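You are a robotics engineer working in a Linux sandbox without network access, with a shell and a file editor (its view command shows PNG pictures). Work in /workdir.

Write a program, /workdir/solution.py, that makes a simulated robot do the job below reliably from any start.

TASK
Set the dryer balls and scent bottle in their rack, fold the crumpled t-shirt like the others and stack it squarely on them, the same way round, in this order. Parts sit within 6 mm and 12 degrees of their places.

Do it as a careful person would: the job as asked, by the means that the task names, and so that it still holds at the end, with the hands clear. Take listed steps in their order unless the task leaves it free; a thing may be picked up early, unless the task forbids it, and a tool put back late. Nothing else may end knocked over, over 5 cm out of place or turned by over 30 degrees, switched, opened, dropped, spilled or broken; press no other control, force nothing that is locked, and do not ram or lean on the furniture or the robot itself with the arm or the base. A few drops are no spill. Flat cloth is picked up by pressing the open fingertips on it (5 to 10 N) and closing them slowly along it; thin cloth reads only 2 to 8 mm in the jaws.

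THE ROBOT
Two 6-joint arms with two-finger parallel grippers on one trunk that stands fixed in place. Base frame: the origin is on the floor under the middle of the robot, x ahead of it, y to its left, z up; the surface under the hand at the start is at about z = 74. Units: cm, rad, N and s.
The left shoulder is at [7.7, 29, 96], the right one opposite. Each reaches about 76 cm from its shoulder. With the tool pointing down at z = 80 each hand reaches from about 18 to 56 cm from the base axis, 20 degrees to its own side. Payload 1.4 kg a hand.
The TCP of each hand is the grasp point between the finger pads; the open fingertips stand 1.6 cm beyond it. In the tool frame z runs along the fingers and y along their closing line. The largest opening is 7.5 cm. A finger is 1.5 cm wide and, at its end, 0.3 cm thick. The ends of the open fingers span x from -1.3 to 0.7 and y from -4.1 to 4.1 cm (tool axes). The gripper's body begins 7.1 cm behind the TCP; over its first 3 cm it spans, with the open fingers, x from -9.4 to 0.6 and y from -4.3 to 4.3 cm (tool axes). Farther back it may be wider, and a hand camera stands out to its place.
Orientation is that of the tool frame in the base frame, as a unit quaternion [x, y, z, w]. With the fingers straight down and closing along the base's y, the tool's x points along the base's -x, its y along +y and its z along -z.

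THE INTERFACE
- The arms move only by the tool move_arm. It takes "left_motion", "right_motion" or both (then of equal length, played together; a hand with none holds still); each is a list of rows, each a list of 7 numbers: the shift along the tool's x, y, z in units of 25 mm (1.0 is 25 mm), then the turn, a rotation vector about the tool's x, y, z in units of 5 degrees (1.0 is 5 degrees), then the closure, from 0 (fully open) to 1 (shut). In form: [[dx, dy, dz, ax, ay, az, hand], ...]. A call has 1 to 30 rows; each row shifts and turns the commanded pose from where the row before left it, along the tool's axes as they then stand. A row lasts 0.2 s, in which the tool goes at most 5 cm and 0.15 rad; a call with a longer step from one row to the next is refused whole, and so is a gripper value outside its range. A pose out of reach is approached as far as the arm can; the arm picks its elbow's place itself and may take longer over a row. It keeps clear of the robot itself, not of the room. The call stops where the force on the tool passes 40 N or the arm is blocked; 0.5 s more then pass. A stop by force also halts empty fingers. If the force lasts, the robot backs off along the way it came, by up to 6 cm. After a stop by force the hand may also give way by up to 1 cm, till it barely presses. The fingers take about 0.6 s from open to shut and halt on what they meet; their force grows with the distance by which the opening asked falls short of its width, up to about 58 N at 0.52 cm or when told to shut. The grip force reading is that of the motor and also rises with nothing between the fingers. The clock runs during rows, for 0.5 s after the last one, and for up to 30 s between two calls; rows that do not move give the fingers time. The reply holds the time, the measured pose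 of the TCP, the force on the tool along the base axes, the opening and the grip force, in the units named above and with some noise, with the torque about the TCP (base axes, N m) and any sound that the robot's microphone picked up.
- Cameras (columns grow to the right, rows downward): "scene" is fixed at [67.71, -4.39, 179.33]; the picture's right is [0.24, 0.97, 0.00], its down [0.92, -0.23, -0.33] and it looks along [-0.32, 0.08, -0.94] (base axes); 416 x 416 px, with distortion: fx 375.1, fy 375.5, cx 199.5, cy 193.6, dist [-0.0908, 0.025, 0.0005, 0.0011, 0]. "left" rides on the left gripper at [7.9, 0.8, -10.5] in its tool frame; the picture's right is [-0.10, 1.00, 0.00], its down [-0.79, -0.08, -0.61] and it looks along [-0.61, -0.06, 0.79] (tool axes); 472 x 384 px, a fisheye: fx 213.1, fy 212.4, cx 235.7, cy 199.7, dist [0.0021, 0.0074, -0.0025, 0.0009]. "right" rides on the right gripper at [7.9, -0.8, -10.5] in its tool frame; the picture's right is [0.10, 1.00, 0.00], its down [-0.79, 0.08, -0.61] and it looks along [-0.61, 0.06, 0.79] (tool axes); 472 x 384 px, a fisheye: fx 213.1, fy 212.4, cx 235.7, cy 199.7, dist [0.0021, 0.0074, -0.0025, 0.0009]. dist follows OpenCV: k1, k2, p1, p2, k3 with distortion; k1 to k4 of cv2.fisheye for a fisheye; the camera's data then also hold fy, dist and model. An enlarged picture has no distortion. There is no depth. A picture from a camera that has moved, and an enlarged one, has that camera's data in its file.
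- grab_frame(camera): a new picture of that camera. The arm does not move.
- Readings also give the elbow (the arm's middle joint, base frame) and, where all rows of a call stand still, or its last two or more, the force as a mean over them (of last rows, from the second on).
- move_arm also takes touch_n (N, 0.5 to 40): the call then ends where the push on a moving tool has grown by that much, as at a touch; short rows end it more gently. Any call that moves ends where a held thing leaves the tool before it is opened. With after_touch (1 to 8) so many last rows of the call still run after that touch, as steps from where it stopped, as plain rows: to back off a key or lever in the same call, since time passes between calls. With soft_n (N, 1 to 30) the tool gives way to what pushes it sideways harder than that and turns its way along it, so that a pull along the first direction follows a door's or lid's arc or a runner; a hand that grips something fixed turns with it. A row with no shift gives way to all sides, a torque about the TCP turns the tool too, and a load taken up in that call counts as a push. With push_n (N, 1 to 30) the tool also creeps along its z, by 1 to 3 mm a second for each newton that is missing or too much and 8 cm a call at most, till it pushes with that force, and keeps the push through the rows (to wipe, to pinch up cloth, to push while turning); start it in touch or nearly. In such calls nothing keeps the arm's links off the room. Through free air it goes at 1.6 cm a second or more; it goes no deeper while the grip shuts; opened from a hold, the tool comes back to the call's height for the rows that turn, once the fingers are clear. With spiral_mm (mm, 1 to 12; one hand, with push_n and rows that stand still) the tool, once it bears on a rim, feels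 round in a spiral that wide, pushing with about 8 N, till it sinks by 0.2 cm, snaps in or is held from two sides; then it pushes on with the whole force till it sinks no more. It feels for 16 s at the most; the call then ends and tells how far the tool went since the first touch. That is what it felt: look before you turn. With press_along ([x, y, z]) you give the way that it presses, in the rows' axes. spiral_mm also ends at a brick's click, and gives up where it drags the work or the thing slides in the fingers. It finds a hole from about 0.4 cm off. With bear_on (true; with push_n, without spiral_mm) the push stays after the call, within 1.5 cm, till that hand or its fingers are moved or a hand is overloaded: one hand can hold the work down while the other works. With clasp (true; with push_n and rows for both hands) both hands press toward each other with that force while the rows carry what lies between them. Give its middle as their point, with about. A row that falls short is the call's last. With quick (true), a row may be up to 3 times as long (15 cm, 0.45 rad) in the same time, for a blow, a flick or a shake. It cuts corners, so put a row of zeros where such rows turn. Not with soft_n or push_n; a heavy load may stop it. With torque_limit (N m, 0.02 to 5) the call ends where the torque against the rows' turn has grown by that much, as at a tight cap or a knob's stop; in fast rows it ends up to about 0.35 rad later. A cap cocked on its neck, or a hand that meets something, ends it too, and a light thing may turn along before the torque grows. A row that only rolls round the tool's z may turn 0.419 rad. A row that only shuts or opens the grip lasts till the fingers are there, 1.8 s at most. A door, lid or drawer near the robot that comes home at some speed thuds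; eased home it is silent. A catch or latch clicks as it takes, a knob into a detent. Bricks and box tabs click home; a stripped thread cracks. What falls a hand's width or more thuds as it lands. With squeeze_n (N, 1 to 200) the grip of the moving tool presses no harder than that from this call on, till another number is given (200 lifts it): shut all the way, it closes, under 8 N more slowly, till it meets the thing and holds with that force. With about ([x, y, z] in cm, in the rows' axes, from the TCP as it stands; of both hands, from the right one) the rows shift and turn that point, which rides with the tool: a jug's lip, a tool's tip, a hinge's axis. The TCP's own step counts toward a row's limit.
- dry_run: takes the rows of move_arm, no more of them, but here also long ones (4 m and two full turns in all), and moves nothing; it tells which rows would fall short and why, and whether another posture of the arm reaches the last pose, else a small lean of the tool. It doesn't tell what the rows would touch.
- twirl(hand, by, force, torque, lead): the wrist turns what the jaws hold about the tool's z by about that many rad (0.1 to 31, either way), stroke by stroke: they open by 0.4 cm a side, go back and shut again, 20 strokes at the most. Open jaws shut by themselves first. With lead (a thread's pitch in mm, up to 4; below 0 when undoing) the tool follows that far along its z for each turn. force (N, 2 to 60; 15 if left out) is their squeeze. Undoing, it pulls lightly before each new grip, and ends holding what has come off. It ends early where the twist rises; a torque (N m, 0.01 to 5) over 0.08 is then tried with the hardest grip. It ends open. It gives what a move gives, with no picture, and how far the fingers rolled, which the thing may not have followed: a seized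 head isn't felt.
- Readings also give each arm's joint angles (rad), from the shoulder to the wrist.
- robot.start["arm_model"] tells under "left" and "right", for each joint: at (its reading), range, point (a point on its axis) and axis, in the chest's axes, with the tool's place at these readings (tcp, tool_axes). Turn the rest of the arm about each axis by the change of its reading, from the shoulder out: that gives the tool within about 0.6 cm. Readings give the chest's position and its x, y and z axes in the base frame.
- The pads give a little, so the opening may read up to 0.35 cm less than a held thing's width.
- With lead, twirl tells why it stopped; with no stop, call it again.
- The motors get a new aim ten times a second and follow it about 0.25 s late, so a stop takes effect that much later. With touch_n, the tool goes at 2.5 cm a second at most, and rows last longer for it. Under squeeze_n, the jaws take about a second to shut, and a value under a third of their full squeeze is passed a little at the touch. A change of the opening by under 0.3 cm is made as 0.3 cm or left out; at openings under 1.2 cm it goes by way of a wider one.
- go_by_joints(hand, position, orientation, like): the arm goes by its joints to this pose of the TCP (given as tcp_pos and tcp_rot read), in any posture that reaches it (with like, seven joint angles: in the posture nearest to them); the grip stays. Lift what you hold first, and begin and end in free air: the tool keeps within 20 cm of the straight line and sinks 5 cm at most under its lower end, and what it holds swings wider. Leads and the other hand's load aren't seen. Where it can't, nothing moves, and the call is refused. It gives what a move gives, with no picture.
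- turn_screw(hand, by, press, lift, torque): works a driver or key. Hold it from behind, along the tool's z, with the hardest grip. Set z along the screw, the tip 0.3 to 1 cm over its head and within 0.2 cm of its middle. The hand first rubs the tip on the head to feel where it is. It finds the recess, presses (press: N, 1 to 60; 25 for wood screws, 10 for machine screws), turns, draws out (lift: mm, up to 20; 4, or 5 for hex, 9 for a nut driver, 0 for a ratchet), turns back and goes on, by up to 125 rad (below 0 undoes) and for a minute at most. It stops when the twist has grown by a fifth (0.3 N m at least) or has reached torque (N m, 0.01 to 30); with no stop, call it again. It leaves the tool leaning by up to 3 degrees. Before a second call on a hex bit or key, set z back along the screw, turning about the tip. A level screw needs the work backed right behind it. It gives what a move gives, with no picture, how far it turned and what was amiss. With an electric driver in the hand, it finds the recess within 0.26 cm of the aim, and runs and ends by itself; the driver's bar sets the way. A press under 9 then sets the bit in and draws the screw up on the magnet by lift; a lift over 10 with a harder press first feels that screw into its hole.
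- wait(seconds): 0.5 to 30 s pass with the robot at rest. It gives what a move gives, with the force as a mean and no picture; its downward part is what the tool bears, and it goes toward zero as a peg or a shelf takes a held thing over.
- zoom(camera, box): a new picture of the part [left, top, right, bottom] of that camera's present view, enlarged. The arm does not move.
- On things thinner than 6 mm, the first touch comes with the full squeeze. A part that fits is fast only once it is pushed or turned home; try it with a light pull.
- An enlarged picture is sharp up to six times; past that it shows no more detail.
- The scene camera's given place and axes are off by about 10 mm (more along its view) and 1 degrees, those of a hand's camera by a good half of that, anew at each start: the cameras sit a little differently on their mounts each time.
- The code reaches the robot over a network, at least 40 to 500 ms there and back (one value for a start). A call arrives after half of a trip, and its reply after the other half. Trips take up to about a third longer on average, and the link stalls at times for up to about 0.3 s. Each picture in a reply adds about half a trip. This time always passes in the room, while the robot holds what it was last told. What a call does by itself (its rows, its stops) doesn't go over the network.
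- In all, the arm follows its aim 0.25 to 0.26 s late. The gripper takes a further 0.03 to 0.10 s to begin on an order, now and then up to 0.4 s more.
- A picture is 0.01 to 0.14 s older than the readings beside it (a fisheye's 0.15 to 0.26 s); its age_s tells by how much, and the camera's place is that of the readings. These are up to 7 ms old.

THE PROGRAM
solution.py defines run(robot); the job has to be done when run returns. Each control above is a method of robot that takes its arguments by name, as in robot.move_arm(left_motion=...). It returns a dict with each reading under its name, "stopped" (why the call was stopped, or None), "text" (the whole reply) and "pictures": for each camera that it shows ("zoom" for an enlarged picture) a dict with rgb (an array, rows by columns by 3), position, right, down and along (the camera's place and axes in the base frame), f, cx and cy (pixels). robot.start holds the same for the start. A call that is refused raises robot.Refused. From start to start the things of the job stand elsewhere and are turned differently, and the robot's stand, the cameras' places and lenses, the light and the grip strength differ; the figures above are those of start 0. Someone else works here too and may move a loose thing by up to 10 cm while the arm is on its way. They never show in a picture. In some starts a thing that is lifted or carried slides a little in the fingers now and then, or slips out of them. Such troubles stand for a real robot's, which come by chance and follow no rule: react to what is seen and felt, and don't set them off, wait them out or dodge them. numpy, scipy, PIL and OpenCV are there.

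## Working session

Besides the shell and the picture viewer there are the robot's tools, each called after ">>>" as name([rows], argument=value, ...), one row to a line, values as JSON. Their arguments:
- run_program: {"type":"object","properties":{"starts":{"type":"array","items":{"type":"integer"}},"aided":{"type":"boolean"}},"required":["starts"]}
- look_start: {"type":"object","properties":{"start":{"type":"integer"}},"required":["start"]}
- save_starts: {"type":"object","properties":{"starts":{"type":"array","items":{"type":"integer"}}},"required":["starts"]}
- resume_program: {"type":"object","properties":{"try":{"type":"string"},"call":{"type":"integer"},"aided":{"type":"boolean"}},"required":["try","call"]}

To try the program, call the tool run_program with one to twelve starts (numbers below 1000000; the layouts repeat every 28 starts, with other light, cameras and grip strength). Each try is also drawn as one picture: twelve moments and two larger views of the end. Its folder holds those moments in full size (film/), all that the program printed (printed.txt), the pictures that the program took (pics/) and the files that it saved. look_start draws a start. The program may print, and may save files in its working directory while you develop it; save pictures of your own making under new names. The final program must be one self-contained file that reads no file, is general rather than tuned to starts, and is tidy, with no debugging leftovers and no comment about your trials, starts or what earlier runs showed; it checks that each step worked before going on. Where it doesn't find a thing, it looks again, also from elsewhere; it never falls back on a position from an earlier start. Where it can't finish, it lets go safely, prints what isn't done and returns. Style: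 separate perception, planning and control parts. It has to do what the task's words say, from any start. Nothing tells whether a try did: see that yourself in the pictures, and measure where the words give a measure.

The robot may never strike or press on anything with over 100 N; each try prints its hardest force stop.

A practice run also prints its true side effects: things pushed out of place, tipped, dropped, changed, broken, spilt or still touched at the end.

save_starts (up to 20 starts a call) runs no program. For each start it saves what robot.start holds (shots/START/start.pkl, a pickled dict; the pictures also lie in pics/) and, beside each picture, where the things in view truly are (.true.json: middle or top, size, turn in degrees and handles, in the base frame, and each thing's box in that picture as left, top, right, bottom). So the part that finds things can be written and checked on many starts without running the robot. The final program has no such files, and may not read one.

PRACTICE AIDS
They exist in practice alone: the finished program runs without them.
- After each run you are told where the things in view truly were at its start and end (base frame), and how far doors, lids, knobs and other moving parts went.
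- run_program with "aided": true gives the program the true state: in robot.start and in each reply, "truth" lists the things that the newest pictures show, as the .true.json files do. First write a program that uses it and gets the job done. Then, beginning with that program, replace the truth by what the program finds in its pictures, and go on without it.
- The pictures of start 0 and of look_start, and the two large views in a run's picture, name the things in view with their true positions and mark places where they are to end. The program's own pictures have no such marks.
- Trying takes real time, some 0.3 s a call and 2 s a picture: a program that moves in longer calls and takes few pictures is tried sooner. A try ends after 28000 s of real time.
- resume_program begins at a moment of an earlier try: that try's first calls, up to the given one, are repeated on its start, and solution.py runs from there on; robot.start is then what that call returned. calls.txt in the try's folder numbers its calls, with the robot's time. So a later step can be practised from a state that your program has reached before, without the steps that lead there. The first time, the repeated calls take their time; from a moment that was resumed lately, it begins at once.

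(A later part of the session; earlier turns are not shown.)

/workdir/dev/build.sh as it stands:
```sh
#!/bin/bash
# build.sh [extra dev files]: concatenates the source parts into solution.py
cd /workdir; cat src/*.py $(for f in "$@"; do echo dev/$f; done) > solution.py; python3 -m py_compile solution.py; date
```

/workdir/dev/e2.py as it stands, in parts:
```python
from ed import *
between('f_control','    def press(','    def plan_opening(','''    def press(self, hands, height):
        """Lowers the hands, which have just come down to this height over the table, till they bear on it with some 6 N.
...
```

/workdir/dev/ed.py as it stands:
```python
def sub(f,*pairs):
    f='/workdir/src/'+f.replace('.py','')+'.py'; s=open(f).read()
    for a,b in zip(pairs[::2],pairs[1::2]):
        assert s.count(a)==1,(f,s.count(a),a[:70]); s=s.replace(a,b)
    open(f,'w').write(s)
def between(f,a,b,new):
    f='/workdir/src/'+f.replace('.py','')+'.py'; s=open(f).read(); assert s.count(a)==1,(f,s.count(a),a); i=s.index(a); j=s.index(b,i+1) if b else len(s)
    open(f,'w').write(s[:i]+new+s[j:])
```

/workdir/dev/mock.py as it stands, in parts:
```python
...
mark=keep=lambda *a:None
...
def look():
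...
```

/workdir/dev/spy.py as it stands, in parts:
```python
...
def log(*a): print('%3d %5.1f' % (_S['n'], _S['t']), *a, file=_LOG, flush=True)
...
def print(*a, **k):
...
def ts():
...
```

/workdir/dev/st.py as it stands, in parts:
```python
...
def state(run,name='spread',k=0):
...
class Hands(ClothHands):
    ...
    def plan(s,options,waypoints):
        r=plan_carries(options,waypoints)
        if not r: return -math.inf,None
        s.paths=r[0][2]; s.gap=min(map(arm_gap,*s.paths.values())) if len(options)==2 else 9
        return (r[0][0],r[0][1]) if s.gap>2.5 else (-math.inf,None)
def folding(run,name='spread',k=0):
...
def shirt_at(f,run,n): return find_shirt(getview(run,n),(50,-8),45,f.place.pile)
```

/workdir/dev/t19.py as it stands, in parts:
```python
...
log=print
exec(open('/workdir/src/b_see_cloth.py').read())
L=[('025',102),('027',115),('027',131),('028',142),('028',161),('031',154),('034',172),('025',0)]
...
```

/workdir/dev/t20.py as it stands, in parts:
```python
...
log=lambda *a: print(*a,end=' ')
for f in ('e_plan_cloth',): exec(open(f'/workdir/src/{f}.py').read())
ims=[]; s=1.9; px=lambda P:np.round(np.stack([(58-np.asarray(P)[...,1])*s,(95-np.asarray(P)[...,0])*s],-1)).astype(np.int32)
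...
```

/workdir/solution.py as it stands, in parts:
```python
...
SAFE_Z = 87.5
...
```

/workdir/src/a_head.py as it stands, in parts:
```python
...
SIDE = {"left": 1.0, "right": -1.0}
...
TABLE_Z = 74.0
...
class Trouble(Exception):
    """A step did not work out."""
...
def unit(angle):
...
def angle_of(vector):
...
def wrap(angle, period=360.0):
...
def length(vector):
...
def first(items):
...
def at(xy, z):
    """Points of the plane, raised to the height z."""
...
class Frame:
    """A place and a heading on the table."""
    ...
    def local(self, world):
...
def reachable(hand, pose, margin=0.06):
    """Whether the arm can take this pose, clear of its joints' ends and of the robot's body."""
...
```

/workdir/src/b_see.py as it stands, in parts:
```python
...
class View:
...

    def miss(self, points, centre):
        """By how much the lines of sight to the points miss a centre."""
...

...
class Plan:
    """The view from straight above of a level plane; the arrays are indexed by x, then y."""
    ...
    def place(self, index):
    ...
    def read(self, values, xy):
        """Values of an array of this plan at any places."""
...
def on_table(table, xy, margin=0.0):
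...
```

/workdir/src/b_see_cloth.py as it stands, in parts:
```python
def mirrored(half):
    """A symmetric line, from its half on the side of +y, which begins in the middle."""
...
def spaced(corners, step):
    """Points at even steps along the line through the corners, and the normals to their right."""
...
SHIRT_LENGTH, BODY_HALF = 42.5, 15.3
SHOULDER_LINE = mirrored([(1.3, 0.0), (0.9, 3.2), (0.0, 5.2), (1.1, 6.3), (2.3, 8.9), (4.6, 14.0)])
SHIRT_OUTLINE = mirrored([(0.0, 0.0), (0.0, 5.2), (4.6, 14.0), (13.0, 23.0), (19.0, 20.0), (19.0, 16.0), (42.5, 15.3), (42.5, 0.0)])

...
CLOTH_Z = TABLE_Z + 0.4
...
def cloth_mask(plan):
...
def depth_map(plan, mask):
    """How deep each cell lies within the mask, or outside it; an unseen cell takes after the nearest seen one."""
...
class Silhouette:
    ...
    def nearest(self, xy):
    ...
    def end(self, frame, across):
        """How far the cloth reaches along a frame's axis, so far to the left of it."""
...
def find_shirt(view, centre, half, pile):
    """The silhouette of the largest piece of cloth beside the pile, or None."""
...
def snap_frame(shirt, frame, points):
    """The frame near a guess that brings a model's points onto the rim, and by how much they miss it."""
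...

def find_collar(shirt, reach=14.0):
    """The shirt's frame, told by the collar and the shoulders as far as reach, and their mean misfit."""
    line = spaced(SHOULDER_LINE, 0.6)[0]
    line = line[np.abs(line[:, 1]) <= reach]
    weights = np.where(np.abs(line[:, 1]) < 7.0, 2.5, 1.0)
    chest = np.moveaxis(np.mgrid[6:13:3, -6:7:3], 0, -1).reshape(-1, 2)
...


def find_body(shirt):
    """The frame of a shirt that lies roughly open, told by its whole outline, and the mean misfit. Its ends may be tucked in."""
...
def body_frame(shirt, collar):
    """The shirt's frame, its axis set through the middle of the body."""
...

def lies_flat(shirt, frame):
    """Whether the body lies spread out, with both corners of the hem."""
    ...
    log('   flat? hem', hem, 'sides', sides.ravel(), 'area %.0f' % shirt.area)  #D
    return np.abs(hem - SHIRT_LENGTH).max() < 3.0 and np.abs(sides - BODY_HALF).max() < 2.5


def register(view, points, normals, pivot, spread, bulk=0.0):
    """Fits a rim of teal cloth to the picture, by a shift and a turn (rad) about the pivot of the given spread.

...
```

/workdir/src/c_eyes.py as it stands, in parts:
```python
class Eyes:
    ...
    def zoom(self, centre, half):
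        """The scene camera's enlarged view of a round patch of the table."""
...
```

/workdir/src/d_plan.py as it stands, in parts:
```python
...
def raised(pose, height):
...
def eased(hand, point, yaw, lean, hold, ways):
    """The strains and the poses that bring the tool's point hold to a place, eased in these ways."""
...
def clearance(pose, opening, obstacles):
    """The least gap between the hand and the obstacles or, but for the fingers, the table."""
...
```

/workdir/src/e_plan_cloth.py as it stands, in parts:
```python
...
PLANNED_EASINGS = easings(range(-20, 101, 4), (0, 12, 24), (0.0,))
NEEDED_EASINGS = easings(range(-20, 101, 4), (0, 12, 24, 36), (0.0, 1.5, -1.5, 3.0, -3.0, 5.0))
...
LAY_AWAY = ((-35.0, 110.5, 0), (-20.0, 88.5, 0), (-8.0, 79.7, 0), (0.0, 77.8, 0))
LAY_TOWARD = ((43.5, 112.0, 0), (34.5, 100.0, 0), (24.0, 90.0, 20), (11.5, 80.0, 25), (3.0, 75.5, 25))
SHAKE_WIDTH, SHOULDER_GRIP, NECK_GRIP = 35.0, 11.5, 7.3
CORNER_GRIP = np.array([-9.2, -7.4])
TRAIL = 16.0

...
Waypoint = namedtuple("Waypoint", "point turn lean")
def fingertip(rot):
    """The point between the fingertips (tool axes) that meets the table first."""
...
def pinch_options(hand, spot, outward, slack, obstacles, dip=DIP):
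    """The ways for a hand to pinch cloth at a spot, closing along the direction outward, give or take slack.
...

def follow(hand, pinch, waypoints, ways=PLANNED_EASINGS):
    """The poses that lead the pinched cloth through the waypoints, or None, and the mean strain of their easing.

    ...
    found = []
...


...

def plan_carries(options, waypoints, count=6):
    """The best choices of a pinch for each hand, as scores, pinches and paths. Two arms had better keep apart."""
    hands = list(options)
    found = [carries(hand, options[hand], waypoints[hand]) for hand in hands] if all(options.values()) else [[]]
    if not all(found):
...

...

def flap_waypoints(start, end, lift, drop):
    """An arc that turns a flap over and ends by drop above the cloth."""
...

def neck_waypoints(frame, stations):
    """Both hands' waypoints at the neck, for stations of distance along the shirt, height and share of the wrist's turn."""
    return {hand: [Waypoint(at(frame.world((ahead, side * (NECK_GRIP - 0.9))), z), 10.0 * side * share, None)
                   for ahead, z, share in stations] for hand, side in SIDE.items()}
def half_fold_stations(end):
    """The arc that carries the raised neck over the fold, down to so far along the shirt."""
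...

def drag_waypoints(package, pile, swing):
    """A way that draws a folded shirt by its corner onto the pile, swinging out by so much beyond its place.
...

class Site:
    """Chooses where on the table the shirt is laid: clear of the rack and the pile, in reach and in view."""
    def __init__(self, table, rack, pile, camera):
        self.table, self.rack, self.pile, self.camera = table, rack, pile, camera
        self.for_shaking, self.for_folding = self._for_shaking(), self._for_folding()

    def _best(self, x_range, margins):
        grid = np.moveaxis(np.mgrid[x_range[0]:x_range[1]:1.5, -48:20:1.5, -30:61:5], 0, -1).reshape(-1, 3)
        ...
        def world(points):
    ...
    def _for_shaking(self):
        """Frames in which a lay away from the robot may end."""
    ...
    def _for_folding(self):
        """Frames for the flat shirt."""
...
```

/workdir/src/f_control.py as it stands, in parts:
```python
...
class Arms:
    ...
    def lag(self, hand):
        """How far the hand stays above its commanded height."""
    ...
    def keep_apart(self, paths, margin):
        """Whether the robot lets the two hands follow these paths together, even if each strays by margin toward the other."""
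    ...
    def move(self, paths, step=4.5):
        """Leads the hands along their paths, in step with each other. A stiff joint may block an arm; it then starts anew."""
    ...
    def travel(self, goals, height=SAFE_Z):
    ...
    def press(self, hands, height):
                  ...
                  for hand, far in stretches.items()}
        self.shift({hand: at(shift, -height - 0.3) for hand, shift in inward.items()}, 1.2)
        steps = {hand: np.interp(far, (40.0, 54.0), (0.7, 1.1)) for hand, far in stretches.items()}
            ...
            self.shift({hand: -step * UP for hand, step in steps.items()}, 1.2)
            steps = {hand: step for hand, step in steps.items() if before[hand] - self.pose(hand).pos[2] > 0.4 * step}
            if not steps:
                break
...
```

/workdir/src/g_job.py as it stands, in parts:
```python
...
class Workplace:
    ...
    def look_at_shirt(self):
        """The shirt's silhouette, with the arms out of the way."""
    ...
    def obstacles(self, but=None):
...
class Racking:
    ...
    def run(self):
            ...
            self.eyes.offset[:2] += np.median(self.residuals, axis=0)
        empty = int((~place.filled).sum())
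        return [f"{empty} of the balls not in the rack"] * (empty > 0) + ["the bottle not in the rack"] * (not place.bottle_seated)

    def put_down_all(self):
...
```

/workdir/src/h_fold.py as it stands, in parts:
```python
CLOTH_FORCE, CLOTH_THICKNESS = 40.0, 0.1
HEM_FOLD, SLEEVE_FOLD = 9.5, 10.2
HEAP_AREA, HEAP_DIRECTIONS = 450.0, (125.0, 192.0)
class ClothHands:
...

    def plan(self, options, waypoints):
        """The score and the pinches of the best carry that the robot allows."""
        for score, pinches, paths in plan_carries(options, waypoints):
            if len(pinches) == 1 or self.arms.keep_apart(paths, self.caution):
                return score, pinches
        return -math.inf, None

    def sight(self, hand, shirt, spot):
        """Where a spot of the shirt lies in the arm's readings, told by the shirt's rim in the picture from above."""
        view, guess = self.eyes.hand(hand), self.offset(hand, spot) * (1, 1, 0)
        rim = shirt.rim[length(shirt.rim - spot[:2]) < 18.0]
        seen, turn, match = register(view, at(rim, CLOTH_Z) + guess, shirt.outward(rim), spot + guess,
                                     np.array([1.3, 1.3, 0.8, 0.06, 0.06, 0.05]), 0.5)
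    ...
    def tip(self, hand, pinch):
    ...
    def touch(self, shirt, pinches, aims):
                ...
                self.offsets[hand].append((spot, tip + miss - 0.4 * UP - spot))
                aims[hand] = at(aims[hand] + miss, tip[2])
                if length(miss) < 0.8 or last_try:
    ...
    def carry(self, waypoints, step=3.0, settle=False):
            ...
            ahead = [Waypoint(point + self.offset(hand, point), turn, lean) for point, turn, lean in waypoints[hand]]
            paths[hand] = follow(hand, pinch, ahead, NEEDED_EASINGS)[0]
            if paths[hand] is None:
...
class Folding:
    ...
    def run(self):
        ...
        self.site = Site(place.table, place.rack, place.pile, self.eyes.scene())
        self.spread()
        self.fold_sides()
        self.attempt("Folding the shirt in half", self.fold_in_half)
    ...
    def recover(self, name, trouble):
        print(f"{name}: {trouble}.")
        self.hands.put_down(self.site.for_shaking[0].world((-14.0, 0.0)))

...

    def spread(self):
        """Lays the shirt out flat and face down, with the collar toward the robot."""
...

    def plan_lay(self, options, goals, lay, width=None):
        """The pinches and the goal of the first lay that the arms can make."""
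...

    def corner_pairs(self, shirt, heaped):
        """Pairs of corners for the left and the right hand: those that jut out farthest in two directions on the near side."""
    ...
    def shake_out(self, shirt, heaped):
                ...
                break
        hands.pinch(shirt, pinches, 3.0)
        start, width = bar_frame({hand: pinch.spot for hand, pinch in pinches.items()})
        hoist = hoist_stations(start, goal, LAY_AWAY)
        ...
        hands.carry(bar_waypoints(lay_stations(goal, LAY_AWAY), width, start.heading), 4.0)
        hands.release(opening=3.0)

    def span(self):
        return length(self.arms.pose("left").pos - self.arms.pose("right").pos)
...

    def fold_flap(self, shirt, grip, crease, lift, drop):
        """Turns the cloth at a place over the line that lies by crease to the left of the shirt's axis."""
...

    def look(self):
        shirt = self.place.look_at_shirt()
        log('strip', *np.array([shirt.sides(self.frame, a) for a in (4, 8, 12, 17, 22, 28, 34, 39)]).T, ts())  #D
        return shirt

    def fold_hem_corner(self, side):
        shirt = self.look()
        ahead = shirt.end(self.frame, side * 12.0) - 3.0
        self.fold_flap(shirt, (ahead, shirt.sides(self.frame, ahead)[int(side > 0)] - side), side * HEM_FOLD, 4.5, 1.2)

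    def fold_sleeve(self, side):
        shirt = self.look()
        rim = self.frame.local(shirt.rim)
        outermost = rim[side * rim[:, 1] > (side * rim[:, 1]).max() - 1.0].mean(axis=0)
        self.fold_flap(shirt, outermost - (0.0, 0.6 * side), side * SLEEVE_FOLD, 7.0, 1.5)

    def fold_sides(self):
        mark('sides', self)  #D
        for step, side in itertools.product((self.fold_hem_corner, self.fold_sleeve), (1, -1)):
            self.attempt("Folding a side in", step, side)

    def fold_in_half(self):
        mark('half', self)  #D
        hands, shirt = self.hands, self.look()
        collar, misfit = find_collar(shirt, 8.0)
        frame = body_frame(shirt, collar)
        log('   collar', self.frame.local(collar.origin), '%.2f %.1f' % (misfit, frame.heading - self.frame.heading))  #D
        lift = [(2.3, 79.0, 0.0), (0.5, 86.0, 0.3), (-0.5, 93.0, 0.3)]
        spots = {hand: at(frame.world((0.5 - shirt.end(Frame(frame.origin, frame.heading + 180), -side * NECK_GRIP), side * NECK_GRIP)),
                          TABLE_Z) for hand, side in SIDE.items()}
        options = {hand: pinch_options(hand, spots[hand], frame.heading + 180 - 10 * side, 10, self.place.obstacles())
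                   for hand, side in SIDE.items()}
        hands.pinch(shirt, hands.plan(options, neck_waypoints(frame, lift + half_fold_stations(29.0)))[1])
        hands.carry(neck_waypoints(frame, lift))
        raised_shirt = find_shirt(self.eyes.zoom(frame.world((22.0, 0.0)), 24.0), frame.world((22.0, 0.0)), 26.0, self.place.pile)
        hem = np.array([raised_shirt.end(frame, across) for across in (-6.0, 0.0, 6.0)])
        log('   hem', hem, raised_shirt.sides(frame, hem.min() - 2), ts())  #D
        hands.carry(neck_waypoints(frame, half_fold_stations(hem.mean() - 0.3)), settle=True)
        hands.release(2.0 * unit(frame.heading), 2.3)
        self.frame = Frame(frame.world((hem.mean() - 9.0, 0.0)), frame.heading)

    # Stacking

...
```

View /workdir/view/a.png

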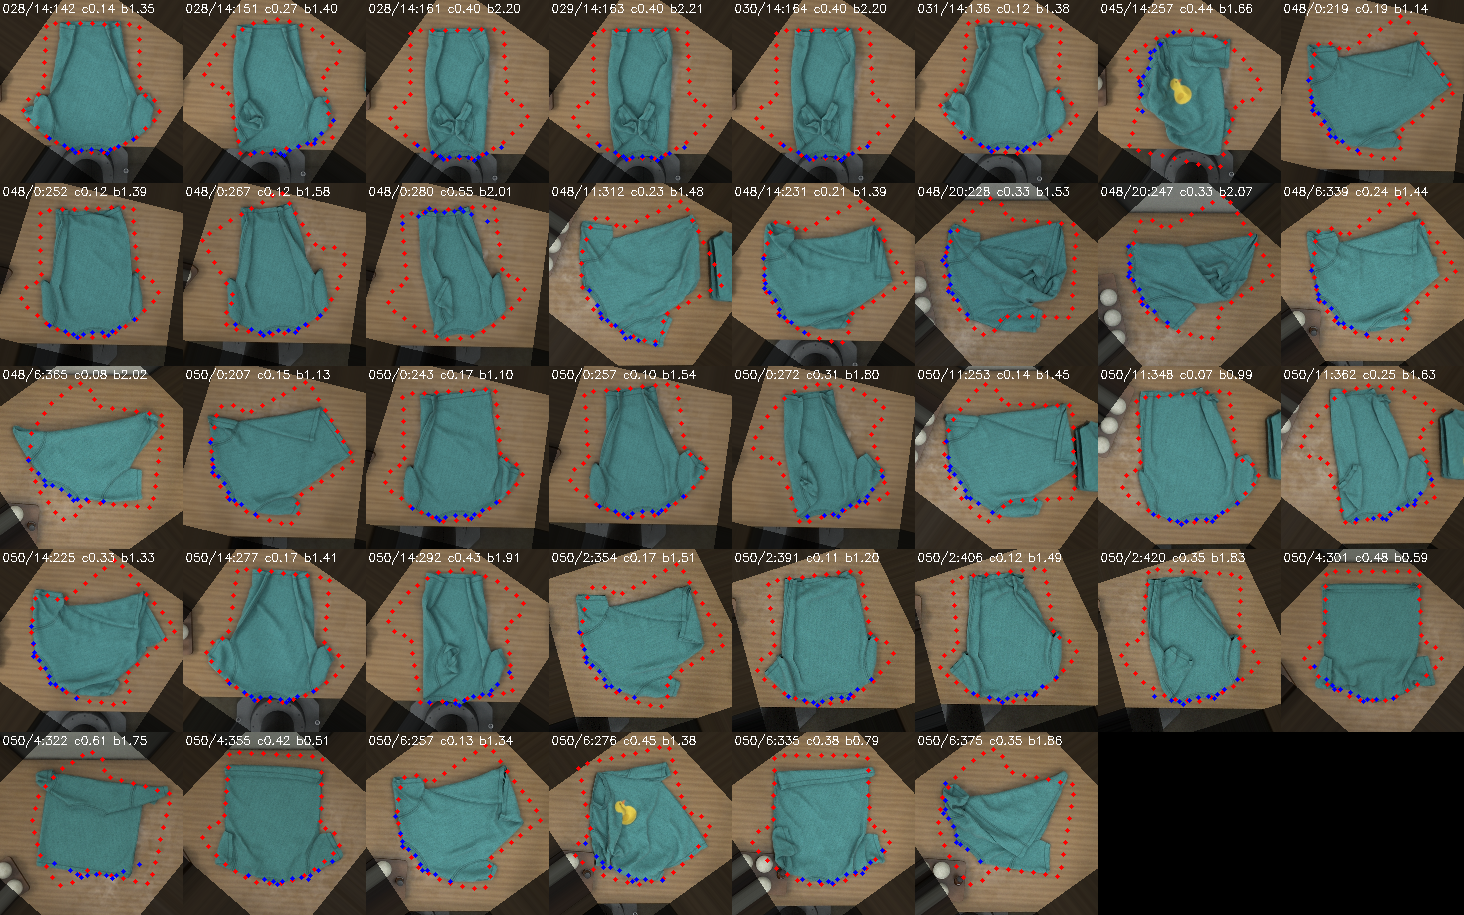

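```bash
cd /workdir/dev; cat > e3.py <<'E'
from ed import *
# perception
sub('b_see_cloth','SHIRT_OUTLINE = mirrored(','NECK_LINE = mirrored([(1.3, 0.0), (0.9, 3.2), (0.0, 5.2), (1.1, 6.3), (1.9, 8.0)])\nSHIRT_OUTLINE = mirrored(',
 'def find_collar(shirt, reach=14.0):\n    """The shirt\'s frame, told by the collar and the shoulders as far as reach, and their mean misfit."""\n    line = spaced(SHOULDER_LINE, 0.6)[0]\n    line = line[np.abs(line[:, 1]) <= reach]\n',
 'def find_collar(shirt):\n    """The shirt\'s frame, told by the collar and the shoulders, and their mean misfit."""\n    line = spaced(SHOULDER_LINE, 0.6)[0]\n',
 'def register(view, points','''def follow_neck(shirt, frame):
    """The frame of a shirt whose neck may have shifted a little, while its hem has stayed."""
    neck, misses = snap_frame(shirt, frame, spaced(NECK_LINE, 0.6)[0])
    if misses.mean() > 0.45 or length(neck.origin - frame.origin) > 4.0:
        return frame
    return Frame(neck.origin, angle_of(frame.world((SHIRT_LENGTH - 3.0, 0.0)) - neck.origin))


def find_crease(view, frame, stations, side):
    """The points (in the frame) where the cloth ends on one side, at those stations along the axis that are in view."""
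    plan = Plan(view, frame.world((np.mean(stations), 11.0 * side)), np.ptp(stations) / 2 + 9.0, CLOTH_Z, 0.2)
    depths, clear, points = depth_map(plan, cloth_mask(plan)), ndimage.binary_erosion(plan.seen, iterations=3), []
    for ahead in stations:
        line = np.array([(ahead, side * across) for across in np.arange(16.0, 5.0, -0.05)])
        edge = (plan.read(depths, frame.world(line)) > 0).argmax()
        if edge > 0 and plan.read(clear, frame.world(line[edge])) > 0.5:
            points.append(line[edge])
    return np.reshape(points, (-1, 2))


def register(view, points''')
# planning
between('e_plan_cloth','def follow(','def plan_carries','''def follow(hand, pinch, waypoints, obstacles, ways=PLANNED_EASINGS):
    """The poses that lead the pinched cloth through the waypoints, or None, and the mean strain of their easing.

    A waypoint without a lean keeps the tilt of the pinch; a lean that cannot be had is lessened."""
    found = []
    for point, turn, lean in waypoints:
        yaw = pinch.yaw + turn
        leans = [pinch.tilt * unit(yaw)] if lean is None else [lean] + [0.5 * lean, 0.0 * lean] * bool(lean.any())
        poses = ((strain + 15.0 * k, pose) for k, lean in enumerate(leans)
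                 for strain, pose in eased(hand, point, yaw, lean, fingertip(pinch.pose.rot), ways))
        found.append(next(((strain, pose) for strain, pose in poses
                           if reachable(hand, pose, 0.05) and clearance(pose, 0.0, obstacles) > 0.5), None))
        if found[-1] is None:
            return None, math.inf
    return list(map(last, found)), np.mean(list(map(first, found)))


def carries(hand, options, waypoints, obstacles):
    """Scores, pinches and paths for the best of a hand's pinches with which it can follow its waypoints."""
    found = []
    for pinch in sorted(options, key=first, reverse=True)[:70]:
        poses, strain = follow(hand, pinch, waypoints, obstacles - (0.0, 0.0, 0.0, 1.0))
        if poses:
            found.append((pinch.score - 0.01 * strain, pinch, [pinch.pose] + poses))
    return found


''')
sub('e_plan_cloth','def plan_carries(options, waypoints, count=6):','def plan_carries(options, waypoints, obstacles, count=6):','carries(hand, options[hand], waypoints[hand]) for','carries(hand, options[hand], waypoints[hand], obstacles) for',
 'NECK_GRIP - 0.9','NECK_GRIP - 0.2','TRAIL = 16.0','TRAIL, LAST_LEG = 9.0, 20.0',
 'def neck_waypoints(','''def crease_pull(points, held, crease):
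    """How to move the held edge of a flap so that its crease, now through the points, comes to lie at this distance from the axis."""
    middle = points.mean(axis=0)
    ahead, across = (points - middle).T
    slope = ahead @ across / (ahead @ ahead + 40.0)
    now = middle[1] + slope * (held[0] - middle[0])
    return np.clip(1.7 * np.array([slope * (held[1] - now), crease - now]), (-2.5, -3.5), (2.5, 3.5))


def neck_waypoints(''')
between('e_plan_cloth','def drag_waypoints','class Site','''def drag_waypoints(package, pile, direction):
    """A way that draws a folded shirt by its corner onto the pile; its last leg comes from this direction of the pile's frame.

    The hand turns as the shirt trails behind it."""
    x, y = CORNER_GRIP + LAST_LEG * unit(direction)
    points = [at(package.world(CORNER_GRIP), TABLE_Z + 2.0)]
    x0, y0 = pile.local(points[0])
    way = [(np.interp(across, (y + 4.0, max(y0, 30.0)), (x + 1.0, x0)), across, z)
           for across, z in ((24.0, 77.5), (16.0, 83.0), (y + 4.0, 86.5)) if across < y0 - 3.0]
    way += [(x, y, 87.0), (*(CORNER_GRIP + 0.45 * LAST_LEG * unit(direction)), 84.0), (*CORNER_GRIP, 80.0)]
    points += [at(pile.world(point[:2]), point[2]) for point in way]
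    start = trail = package.heading + angle_of(CORNER_GRIP)
    waypoints = [Waypoint(points[0], 0.0, np.zeros(2))]
    for a, b in zip(points, points[1:]):
        count = int(length(b - a) / 9.0) + 1
        for share in np.arange(1, count + 1) / count:
            for _ in range(10):
                trail += math.degrees(math.sin(math.radians(angle_of(b - a) - trail)) * length((b - a)[:2]) / (10 * count * TRAIL))
            waypoints.append(Waypoint(a + share * (b - a), trail - start, np.zeros(2)))
    return waypoints


def square_drag(package, pile):
    """The way onto the pile at whose end the shirt lies square with it."""
    ways = [drag_waypoints(package, pile, direction) for direction in range(20, 50)]
    log('   direction', 20 + np.argmin([abs(wrap(package.heading + way[-1].turn - pile.heading)) for way in ways]))  #D
    return min(ways, key=lambda way: abs(wrap(package.heading + way[-1].turn - pile.heading)))


''')
# control
sub('f_control','-height - 0.3) for hand, shift in inward.items()}, 1.2)','-height - 0.3) for hand, shift in inward.items()}, 0.6)',
 'steps = {hand: step for hand, step in steps.items() if before[hand] - self.pose(hand).pos[2] > 0.4 * step}',
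 'steps = {hand: step for hand, step in steps.items()\n                     if before[hand] - self.pose(hand).pos[2] > 0.4 * step or self.lag(hand) < 1.4 * step}')
# hands
between('h_fold','    def plan(self','    def sight(','''    def plan(self, options, waypoints):
        """The score, the pinches and the paths of the best carry that the robot allows."""
        for score, pinches, paths in plan_carries(options, waypoints, self.place.obstacles()):
            if len(pinches) == 1 or self.arms.keep_apart(paths, self.caution):
                return score, pinches, paths
        return -math.inf, None, None

    def plan_alone(self, options, waypoints):
        """The pinch of the hand that follows the waypoints better."""
        return max((self.plan({hand: options[hand]}, {hand: waypoints}) for hand in options), key=first)[1]

''')
sub('h_fold','aims[hand] = at(aims[hand] + miss, tip[2])','aims[hand] = at(aims[hand] + miss, min(tip[2], aims[hand][2] + 0.5))',
 'follow(hand, pinch, ahead, NEEDED_EASINGS)','follow(hand, pinch, ahead, np.zeros((0, 4)), NEEDED_EASINGS)',
 '    def miss(self','''    def rehearse(self, shirt, poses, spots):
        """Takes the empty hands over the poses in which a carry will end, to learn how their readings differ there."""
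        self.arms.travel({hand: raised(pose, 3.0) for hand, pose in poses.items()})
        for hand, spot in spots.items():
            self.offsets[hand].append((spot, self.sight(hand, shirt, spot) - spot))

    def miss(self''',
 'HEM_FOLD, SLEEVE_FOLD = 9.5, 10.2','HEM_WIDTH, SHOULDER_WIDTH, FOLDED_LENGTH = 18.2, 19.2, 22.3')
between('h_fold','    def spread(self):','    def plan_lay','''    def spread(self, heaped):
        """Lays the shirt out flat and face down, with the collar toward the robot."""
        doubt, laid = 0.0, False
        for count in range(20):
            mark('spread', self)  #D
            try:
                shirt = self.place.look_at_shirt()
                collar, misfit = find_collar(shirt)
                body, body_misfit = find_body(shirt)
                log('shirt', shirt.centre, 'area %.0f collar' % shirt.area, collar.origin, '%.0f %.2f body %.0f %.2f' % (collar.heading, misfit, body.heading, body_misfit), shirt.face_up, ts())  #D
                if laid and misfit < 0.36 and not shirt.face_up:
                    self.frame = body_frame(shirt, collar)
                    if lies_flat(shirt, self.frame, 1.0 + 0.03 * count):
                        return
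                body = body if body_misfit < 0.9 else None
                known = collar if misfit + doubt < 0.36 and shirt.area > 700.0 else body if doubt < 0.2 else None
                doubt, laid = doubt + 0.07, False
                laid = bool(known) and self.lay_by_shoulders(shirt, known)
                if laid:
                    continue
                doubt = 0.0
                if heaped and count < 3 and shirt.area < HEAP_AREA:
                    self.open_heap(shirt)
                elif not any(self.shake_out(shirt, pair) for pair in corner_pairs(shirt, body, self.chance)):
                    self.fetch(shirt)
            except Trouble as trouble:
                self.recover("Spreading the shirt", trouble)
        raise Trouble("the shirt could not be spread out")

    def open_heap(self, shirt):
        """Shakes a heap out by its corners on the near side. If the hands cannot take both, draws the left one out first."""
        corners = shirt.corners()
        pair = corners[[(corners @ unit(direction)).argmax() for direction in HEAP_DIRECTIONS]]
        if not self.shake_out(shirt, pair) and not any(self.tug(shirt, pair[0], 8.0 * unit(way)) for way in (100, 130, 70)):
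            raise Trouble("the hands cannot reach the heap")

    def fetch(self, shirt):
        """Drags a shirt that two hands cannot take toward the middle of the free table."""
        way = self.site.middle - shirt.centre + self.chance.normal(0.0, 3.0, 2)
        corners = sorted(shirt.corners(), key=lambda corner: -corner @ way)
        if not any(self.tug(shirt, corner, way * (1.0 + 6.0 / length(way))) for corner in corners):
            raise Trouble("the hands cannot reach the shirt")

    def tug(self, shirt, corner, way):
        """Draws a corner along the table with either hand. Gives whether the arms can do so."""
        waypoints = [Waypoint(at(corner + share * way, TABLE_Z + 2.0), 0.0, None) for share in (0.1, 0.5, 1.0)]
        pinches = self.hands.plan_alone({hand: self.edge_options(hand, shirt, corner, 0.9, 50) for hand in SIDE}, waypoints)
        if pinches:
            log('  tug', way)  #D
            self.hands.pinch(shirt, pinches, 3.0)
            self.hands.carry({hand: waypoints for hand in pinches})
            self.hands.release(way / length(way), 3.0)
        return bool(pinches)

''')
between('h_fold','    def corner_pairs','        hands.pinch(shirt, pinches, 3.0)\n        start, width','''    def shake_out(self, shirt, pair):
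        """Lifts the shirt by two corners, draws them apart and lays it down away from the robot. Gives whether the arms can do so."""
        hands = self.hands
        options = {hand: self.edge_options(hand, shirt, corner, 0.9, 50) for hand, corner in zip(SIDE, pair)}
        pinches, goal = self.plan_lay(options, self.site.for_shaking[:2], LAY_AWAY, SHAKE_WIDTH)
        if pinches is None:
            return False
''')
sub('h_fold','        hands.release(opening=3.0)\n','        hands.release(opening=3.0)\n        return True\n','self.site.for_shaking[0].world((-14.0, 0.0))','self.site.middle','        self.spread()\n','        self.spread(True)\n')
sub('e_plan_cloth','self._for_shaking(), self._for_folding()\n','self._for_shaking(), self._for_folding()\n        self.middle = self.for_shaking[0].world((-14.0, 0.0))\n',
 'def flap_waypoints(','''def corner_pairs(shirt, body, chance):
    """Pairs of corners for the left and the right hand to shake the shirt out by, the most promising first.

    A shirt whose body is known is best taken by the hem, so that it comes to lie face down, or else by one side."""
    pairs = []
    if body:
        face = -1.0 if shirt.face_up else 1.0
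        sides = [[shirt.nearest(body.world((ahead, side * across))) for ahead, across in ((45.0, 18.0), (14.0, 26.0))]
                 for side in (face, -face)]
        pairs = [(sides[0][0], sides[1][0])] + [side[::order] for side in sides for order in (1, -1)]
    corners = sorted(shirt.corners(), key=lambda corner: angle_of(corner - shirt.centre))
    others = [(skip + chance.uniform(0.0, 1.2) + 0.02 * (corner + corners[k - skip])[0], corner, corners[k - skip])
              for skip in (1, 2) for k, corner in enumerate(corners) if skip < len(corners)]
    pairs += [sorted(pair, key=last, reverse=True) for _, *pair in sorted(others, key=first)]
    return [pair for pair in pairs if 10.0 < length(pair[0] - pair[1]) < 42.0]


def flap_waypoints(''')
sub('b_see_cloth','def lies_flat(shirt, frame):','def lies_flat(shirt, frame, leeway):','.max() < 3.0 and','.max() < 3.0 * leeway and','.max() < 2.5\n','.max() < 2.5 * leeway\n')
between('h_fold','    def fold_flap(','    # Stacking','''    def look(self):
        shirt = self.place.look_at_shirt()
        self.frame = follow_neck(shirt, self.frame)
        log('strip', self.frame.origin, *np.array([shirt.sides(self.frame, a) for a in (5, 9, 13, 18, 23, 28, 34, 39)]).T, ts())  #D
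        return shirt

    def fold_flap(self, shirt, grip, side, width, stations, lift, drop):
        """Turns the cloth at a place over, so that the shirt gets this width at the stations along its axis.

        The hand stops short, and goes on by what the scene camera shows of the crease."""
        frame, hands = self.frame, self.hands
        other = np.mean([abs(shirt.sides(frame, ahead)[int(side < 0)]) for ahead in stations])
        crease = side * (width / 2 + np.clip(width / 2 - other, -0.7, 0.7) * (other < width / 2 + 2.5))
        held = np.array([grip[0], 2 * crease - grip[1] + 1.5 * side])
        waypoints = flap_waypoints(frame.world(grip), frame.world(held), lift, drop)
        height = waypoints[-1].point[2]
        options = {hand: pinch_options(hand, at(frame.world(grip), TABLE_Z), frame.heading + 90 * side, 30, self.place.obstacles())
                   for hand in SIDE}
        pinches = hands.plan_alone(options, waypoints + [Waypoint(at(frame.world(held - (0.0, 3.0 * side)), height), 0.0, None)])
        hands.pinch(shirt, pinches)
        for _ in range(4):
            hands.carry({hand: waypoints for hand in pinches}, 2.0, settle=True)
            view = self.eyes.zoom(frame.world((np.mean(stations), crease)), 16.0)
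            points = find_crease(view, frame, stations, side)
            log('   crease %.1f' % crease, 'held', held, points[:, 0].astype(int), points[:, 1])  #D
            pull = crease_pull(points, held, crease) if len(points) else np.array([0.0, 2 * crease - grip[1] - held[1]])
            if abs(pull[0]) < 1.2 and pull[1] * side > -0.6:
                break
            held = np.clip(held + pull, (grip[0] - 5.0, -7.0), (grip[0] + 3.0, 7.0))
            waypoints = [Waypoint(at(frame.world(held), height), 0.0, None)]
        hands.release(-1.0 * side * frame.axes[1])

    def fold_hem_corner(self, side):
        shirt = self.look()
        ahead = shirt.end(self.frame, side * 12.0) - 3.0
        grip = (ahead, shirt.sides(self.frame, ahead)[int(side > 0)] - side)
        self.fold_flap(shirt, grip, side, HEM_WIDTH, ahead + np.array([-2.0, -1.0, 0.0, 1.0]), 4.5, 1.2)

    def fold_sleeve(self, side):
        shirt = self.look()
        rim = self.frame.local(shirt.rim)
        outermost = rim[side * rim[:, 1] > (side * rim[:, 1]).max() - 1.0].mean(axis=0)
        self.fold_flap(shirt, outermost - (0.0, 0.6 * side), side, SHOULDER_WIDTH, np.arange(6.0, 21.0, 2.0), 7.0, 1.5)

    def fold_sides(self):
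        mark('sides', self)  #D
        for step, side in itertools.product((self.fold_hem_corner, self.fold_sleeve), (1, -1)):
            self.attempt("Folding a side in", step, side)

    def fold_in_half(self):
        """Lifts the neck, which draws the hem nearer, and lays it just beyond the hem."""
        mark('half', self)  #D
        hands, shirt = self.hands, self.look()
        frame = body_frame(shirt, self.frame)
        strip = np.mean([shirt.end(frame, across) for across in (-6.0, 0.0, 6.0)])
        backward = Frame(frame.origin, frame.heading + 180)
        spots = {hand: at(frame.world((0.5 - shirt.end(backward, -side * NECK_GRIP), side * NECK_GRIP)), TABLE_Z)
                 for hand, side in SIDE.items()}
        options = {hand: pinch_options(hand, spots[hand], backward.heading - 10 * side, 20, self.place.obstacles())
                   for hand, side in SIDE.items()}
        waypoints = neck_waypoints(frame, NECK_LIFT + half_fold_stations(strip - 12.0))
        _, pinches, paths = hands.plan(options, waypoints)
        log('   half', frame.origin, '%.1f strip %.1f' % (frame.heading, strip), spots)  #D
        if pinches:
            hands.rehearse(shirt, {hand: paths[hand][-1] for hand in SIDE}, {hand: at(waypoints[hand][-1].point, TABLE_Z) for hand in SIDE})
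        hands.pinch(shirt, pinches)
        hands.carry(neck_waypoints(frame, NECK_LIFT))
        middle = frame.world((22.0, 0.0))
        lying = find_shirt(self.eyes.zoom(middle, 24.0), middle, 26.0, self.place.pile)
        if lying is None:
            raise Trouble("the hem is not seen")
        hem = np.mean([lying.end(frame, across) for across in (-6.0, 0.0, 6.0)])
        aside = np.mean([lying.sides(frame, hem - back) for back in (3.0, 5.0, 7.0)])
        log('   hem %.1f aside %.1f' % (hem, aside), ts())  #D
        frame = Frame(frame.world((0.0, np.clip(aside, -2.0, 2.0))), frame.heading)
        beyond = np.clip(2 * FOLDED_LENGTH - strip - 3.0, 0.0, 2.5)
        hands.carry(neck_waypoints(frame, half_fold_stations(hem + beyond)), settle=True)
        hands.release(2.0 * unit(frame.heading), 2.3)
        self.frame = Frame(frame.world((hem - 9.0, 0.0)), frame.heading)

''')
sub('e_plan_cloth','SHAKE_WIDTH, SHOULDER_GRIP,','NECK_LIFT = [(2.3, 79.0, 0.0), (0.5, 86.0, 0.3), (-0.5, 93.0, 0.3)]\nSHAKE_WIDTH, SHOULDER_GRIP,')
E
python e3.py; sed -i 's/r=plan_carries(options,waypoints)/r=plan_carries(options,waypoints,s.place.obstacles())/; s/if not r: return -math.inf,None/if not r: return -math.inf,None,None/; s/return (r\[0\]\[0\],r\[0\]\[1\]) if s.gap>2.5 else (-math.inf,None)/return r[0] if s.gap>2.5 else (-math.inf,None,None)/' st.py; python mock.py 2>&1 | cut -c1-170 | grep -vE 'carried|press|shut' | tail -50
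```

```text
  3   0.0    site [27.5 -7.5  5. ] [ 6.3 26.2  3.4 13.7  2.8  5.4  8.2  5.5 11. ]
  4   0.0    site [65.5 -7.5  5. ] [ 7.9 27.  10.9 16.9  6.2  4.1  6.3  7.2]
  4   0.0    site [27.5 -7.5  5. ] [ 6.3 26.2  3.4 13.7  2.8  5.4  8.2  5.5 11. ]
LOOK 159
  4   0.0 PRINT LOOK 159
  4   0.0 shirt [ 50.9 -13.5] area 320 collar [56.6 -6.4] 229 0.47 body -74 3.40 False 
  5   0.0   pinch {'left': (array([46.7, -2.8]), -5, 12, 0.6), 'right': (array([ 41.3, -15.7]), -59, 0, 0.9)}
LOOK 187
 18   0.0 PRINT LOOK 187
 18   0.0 shirt [ 51.3 -11.1] area 1245 collar [40.2  6.4] 305 0.15 body -56 1.16 False 
 19   0.0   pinch {'left': (array([51.8,  9.4]), -2, 12, 0.8), 'right': (array([33.3, -3.4]), 65, 0, 1.0)}
LOOK 203
 29   0.0 PRINT LOOK 203
 29   0.0 shirt [48.8 -4.5] area 1332 collar [26.7 -7.5] 7 0.11 body 7 0.36 False 
 29   0.0    flat? hem [43.4 42.7 43.1 43.5 44.5] sides [15.7 15.9 15.9 15.9 15.7 15.7 14.8 15. ] area 1332
LOOK 203
 29   0.0 PRINT LOOK 203
 29   0.0 strip [26.8 -7.5] [-15.6 -17.6 -17.7 -17.4 -15.6 -15.8 -15.8 -15.1] [15.7 17.1 17.5 18.1 15.7 15.9 15.7 15.2] 
 30   0.0   pinch {'left': (array([65.9, 11.7]), 7, 38, 0.5)}
 37   0.0    crease 9.1 held [41.3  5.8] [] []
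 38   0.0    crease 9.1 held [41.3  4.3] [] []
LOOK 218
 40   0.0 PRINT LOOK 218
 40   0.0 strip [27.2 -6.7] [-16.  -18.1 -18.2 -17.8 -15.9 -16.1 -15.9 -15.1] [13.5 16.4 16.1 15.9 11.8 10.6  9.4  8.6] 
 41   0.0   pinch {'right': (array([ 68.5, -16. ]), 6, 38, 0.5)}
 48   0.0    crease -9.7 held [40. -7.] [] []
 49   0.0    crease -9.7 held [40.  -5.5] [] []
LOOK 232
 51   0.0 PRINT LOOK 232
 51   0.0 strip [27.3 -6.8] [-15.2 -17.9 -17.9 -17.4 -13.1 -12.  -11.3 -10.4] [13.8 16.5 16.2 16.  11.9 10.6  9.6  8.6] 
 52   0.0   pinch {'left': (array([39.3, 10.2]), 6, 0, 1.0)}
 58   0.0    crease 9.6 held [13.9  5.2] [ 6  8 10 12 14 16 18 20] [9.  9.2 9.2 9.2 8.9 8.9 8.9 8.8]
LOOK 244
 60   0.0 PRINT LOOK 244
 60   0.0 strip [27.4 -6.9] [-15.4 -17.9 -18.  -17.3 -13.  -12.  -11.3 -10.5] [7.5 8.2 8.5 8.7 9.4 9.4 8.9 8.8] 
 61   0.0   pinch {'right': (array([ 42.7, -22.2]), 6, 0, 1.0)}
 67   0.0    crease -10.3 held [13.4 -5.1] [ 6  8 10 12 14 16 18 20] [-9.  -9.3 -9.1 -9.1 -9.2 -9.2 -9.4 -9.7]
LOOK 257
 69   0.0 PRINT LOOK 257
 69   0.0 strip [27.4 -6.9] [-7.7 -7.9 -7.9 -8.2 -8.5 -8.9 -9.3 -9.7] [7.5 8.2 8.4 8.7 9.4 9.4 8.9 8.8] 
 70   0.0    half [27.4 -6.8] 6.6 strip 43.8 {'left': array([28.4,  0.6, 74. ]), 'right': array([ 30.3, -13.9,  74. ])}
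 71   0.0   pinch {'left': (array([28.4,  0.6]), 266, 44, 0.4), 'right': (array([ 30.3, -13.9]), 106, 0, 0.9)}
 78   0.0    hem 32.1 aside -0.5 
LOOK 280
 81   0.0 PRINT LOOK 280
 81   0.0 package [53.4 -4.5] 12.3 miss 0.5 2.2 [-11.1  -9.9] [11.3 11.2] 
 81   0.0    direction 30
 82   0.0   pinch {'right': (array([ 46. , -13.7]), -38, 0, 0.9)}
 94   0.0 end  
[] 12.033392429351807
```

```bash
cd /workdir/dev; cat > e3.py <<'E'
from ed import *
between('h_fold','    def rehearse(','    def miss(self','''    def rehearse(self, shirt, paths, spots):
        """Takes the empty hands to where a carry will end, to learn how their readings differ there, and back."""
        above = {hand: raised(path[0], SAFE_Z - path[0].pos[2]) for hand, path in paths.items()}
        self.arms.travel(above)
        self.arms.move({hand: [raised(path[-1], 3.0)] for hand, path in paths.items()})
        for hand, spot in spots.items():
            self.offsets[hand].append((spot, self.sight(hand, shirt, spot) - spot))
        self.arms.move({hand: [pose] for hand, pose in above.items()})

''')
sub('h_fold','hands.rehearse(shirt, {hand: paths[hand][-1] for hand in SIDE}, {','hands.rehearse(shirt, paths, {','(grip[0] - 5.0, -7.0), (grip[0] + 3.0, 7.0)','(grip[0] - 5.0, -9.0), (grip[0] + 3.0, 9.0)')
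E
python e3.py; python mock.py 2>&1 | cut -c1-170 | tail -2; cat > t29.py <<'E'
exec(open('st.py').read())
class Stop(Exception): pass
def pinch(shirt,p,*a):
    print('  pinch',p and {h:(q.spot[:2],int(q.yaw),q.tilt,round(q.score,1)) for h,q in p.items()},'gap %.1f'%f.hands.gap); raise Stop
def T(fn,*a):
    t=time.time(); f.hands.pinch=pinch; f.hands.rehearse=lambda *a:None
    try: print(fn(*a))
    except Stop: pass
    print('  %.1fs'%(time.time()-t))
mark=lambda *a:None; ts=lambda:''
f=folding('050/6'); sh=shirt_at(f,'050/6',219); T(f.lay_by_shoulders,sh,find_collar(sh)[0])
sh=shirt_at(f,'050/6',275); T(lambda:any(f.shake_out(sh,p) for p in corner_pairs(sh,find_body(sh)[0],f.chance)))
sh=shirt_at(f,'050/6',348); T(lambda:any(f.shake_out(sh,p) for p in corner_pairs(sh,None,f.chance))); T(f.fetch,sh)
f=folding('050/4'); sh=shirt_at(f,'050/4',174); T(f.open_heap,sh); sh=shirt_at(f,'050/4',319); T(f.lay_by_shoulders,sh,find_body(sh)[0])
f=folding('050/14','half'); f.place.look_at_shirt=lambda:shirt_at(f,'050/14',269); T(f.fold_in_half)
E
python t29.py
```

```text
 96   0.0 end  
[] 14.099627256393433
  pinch {'left': (array([53.35,  7.31]), 2, 12, 0.8), 'right': (array([36.32, -7.12]), 59, 0, 0.9)} gap 5.6
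  2.8s
  pinch {'left': (array([31.51, -0.71]), 254, 0, 0.9), 'right': (array([ 38.27, -28.2 ]), -18, 0, 1.0)} gap 13.5
  3.6s
  pinch {'left': (array([66.59, 11.91]), -38, 44, 0.4), 'right': (array([40.9 ,  4.34]), 57, 12, np.float64(-0.6))} gap 4.2
  1.1s
  pinch {'right': (array([ 68.28, -29.49]), 34, 44, 0.2)} gap 9.0
  0.1s
  pinch {'left': (array([37.52, 11.69]), 18, 0, 1.0)} gap 9.0
  5.6s
  pinch {'left': (array([34.56, 15.87]), 67, 0, 0.9), 'right': (array([33.36, -7.36]), -249, -12, 0.8)} gap 3.6
  3.5s
  pinch {'left': (array([31. ,  8.3]), 274, 12, np.float64(-1.0)), 'right': (array([29.82, -6.25]), 94, 38, 0.5)} gap 4.4
  0.6s
```

```bash
cd /workdir/dev; python - <<'E'
exec(open('st.py').read())
for r in (0,11,14,2,4,6):
    S=state('050/%d'%r)['place']; print(r,S['balls'],S['bottle'],S['rack'].origin,round(S['rack'].heading),S['filled']*1)
E
grep -E 'survey' ../runs/050_start14/log.txt
```

```text
0 [] [35.15 38.53 74.5 ] [43.21 32.78] 51 [1 1 1 1 1 1]
11 [] [71.25 13.55 74.5 ] [62.34 17.24] 247 [1 1 1 1 1 1]
14 [array([27.46, 10.32])] [46.24 34.94 74.5 ] [56.43 35.01] 93 [1 1 1 1 1 1]
2 [] None [49.4  22.78] 269 [1 1 1 1 1 1]
4 [] [25.71 47.94 74.5 ] [30.12 39.4 ] 30 [1 1 1 1 1 1]
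6 [] [35.75  7.62 74.5 ] [36.51 17.8 ] 176 [1 1 1 1 1 1]
 19  16.9 survey [ 29.8  89.8 -73.5  47. ] balls 7 [0 0 0 0 0 0] [ 42.3 -15.6  74. ]
166 250.6 survey [ 29.8  89.8 -73.5  47. ] balls 1 [1 1 1 1 1 1] [46.2 34.9 74.5]
```

```bash
cd /workdir/dev; cat > e3.py <<'E'
from ed import *
sub('g_job','        empty = int((~place.filled).sum())\n','        empty = int((~place.filled).sum())\n        place.balls = [ball for ball in place.balls if on_table(place.table, ball)][:empty]\n')
E
python e3.py; ./build.sh spy.py
```

```text
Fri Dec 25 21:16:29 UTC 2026
```

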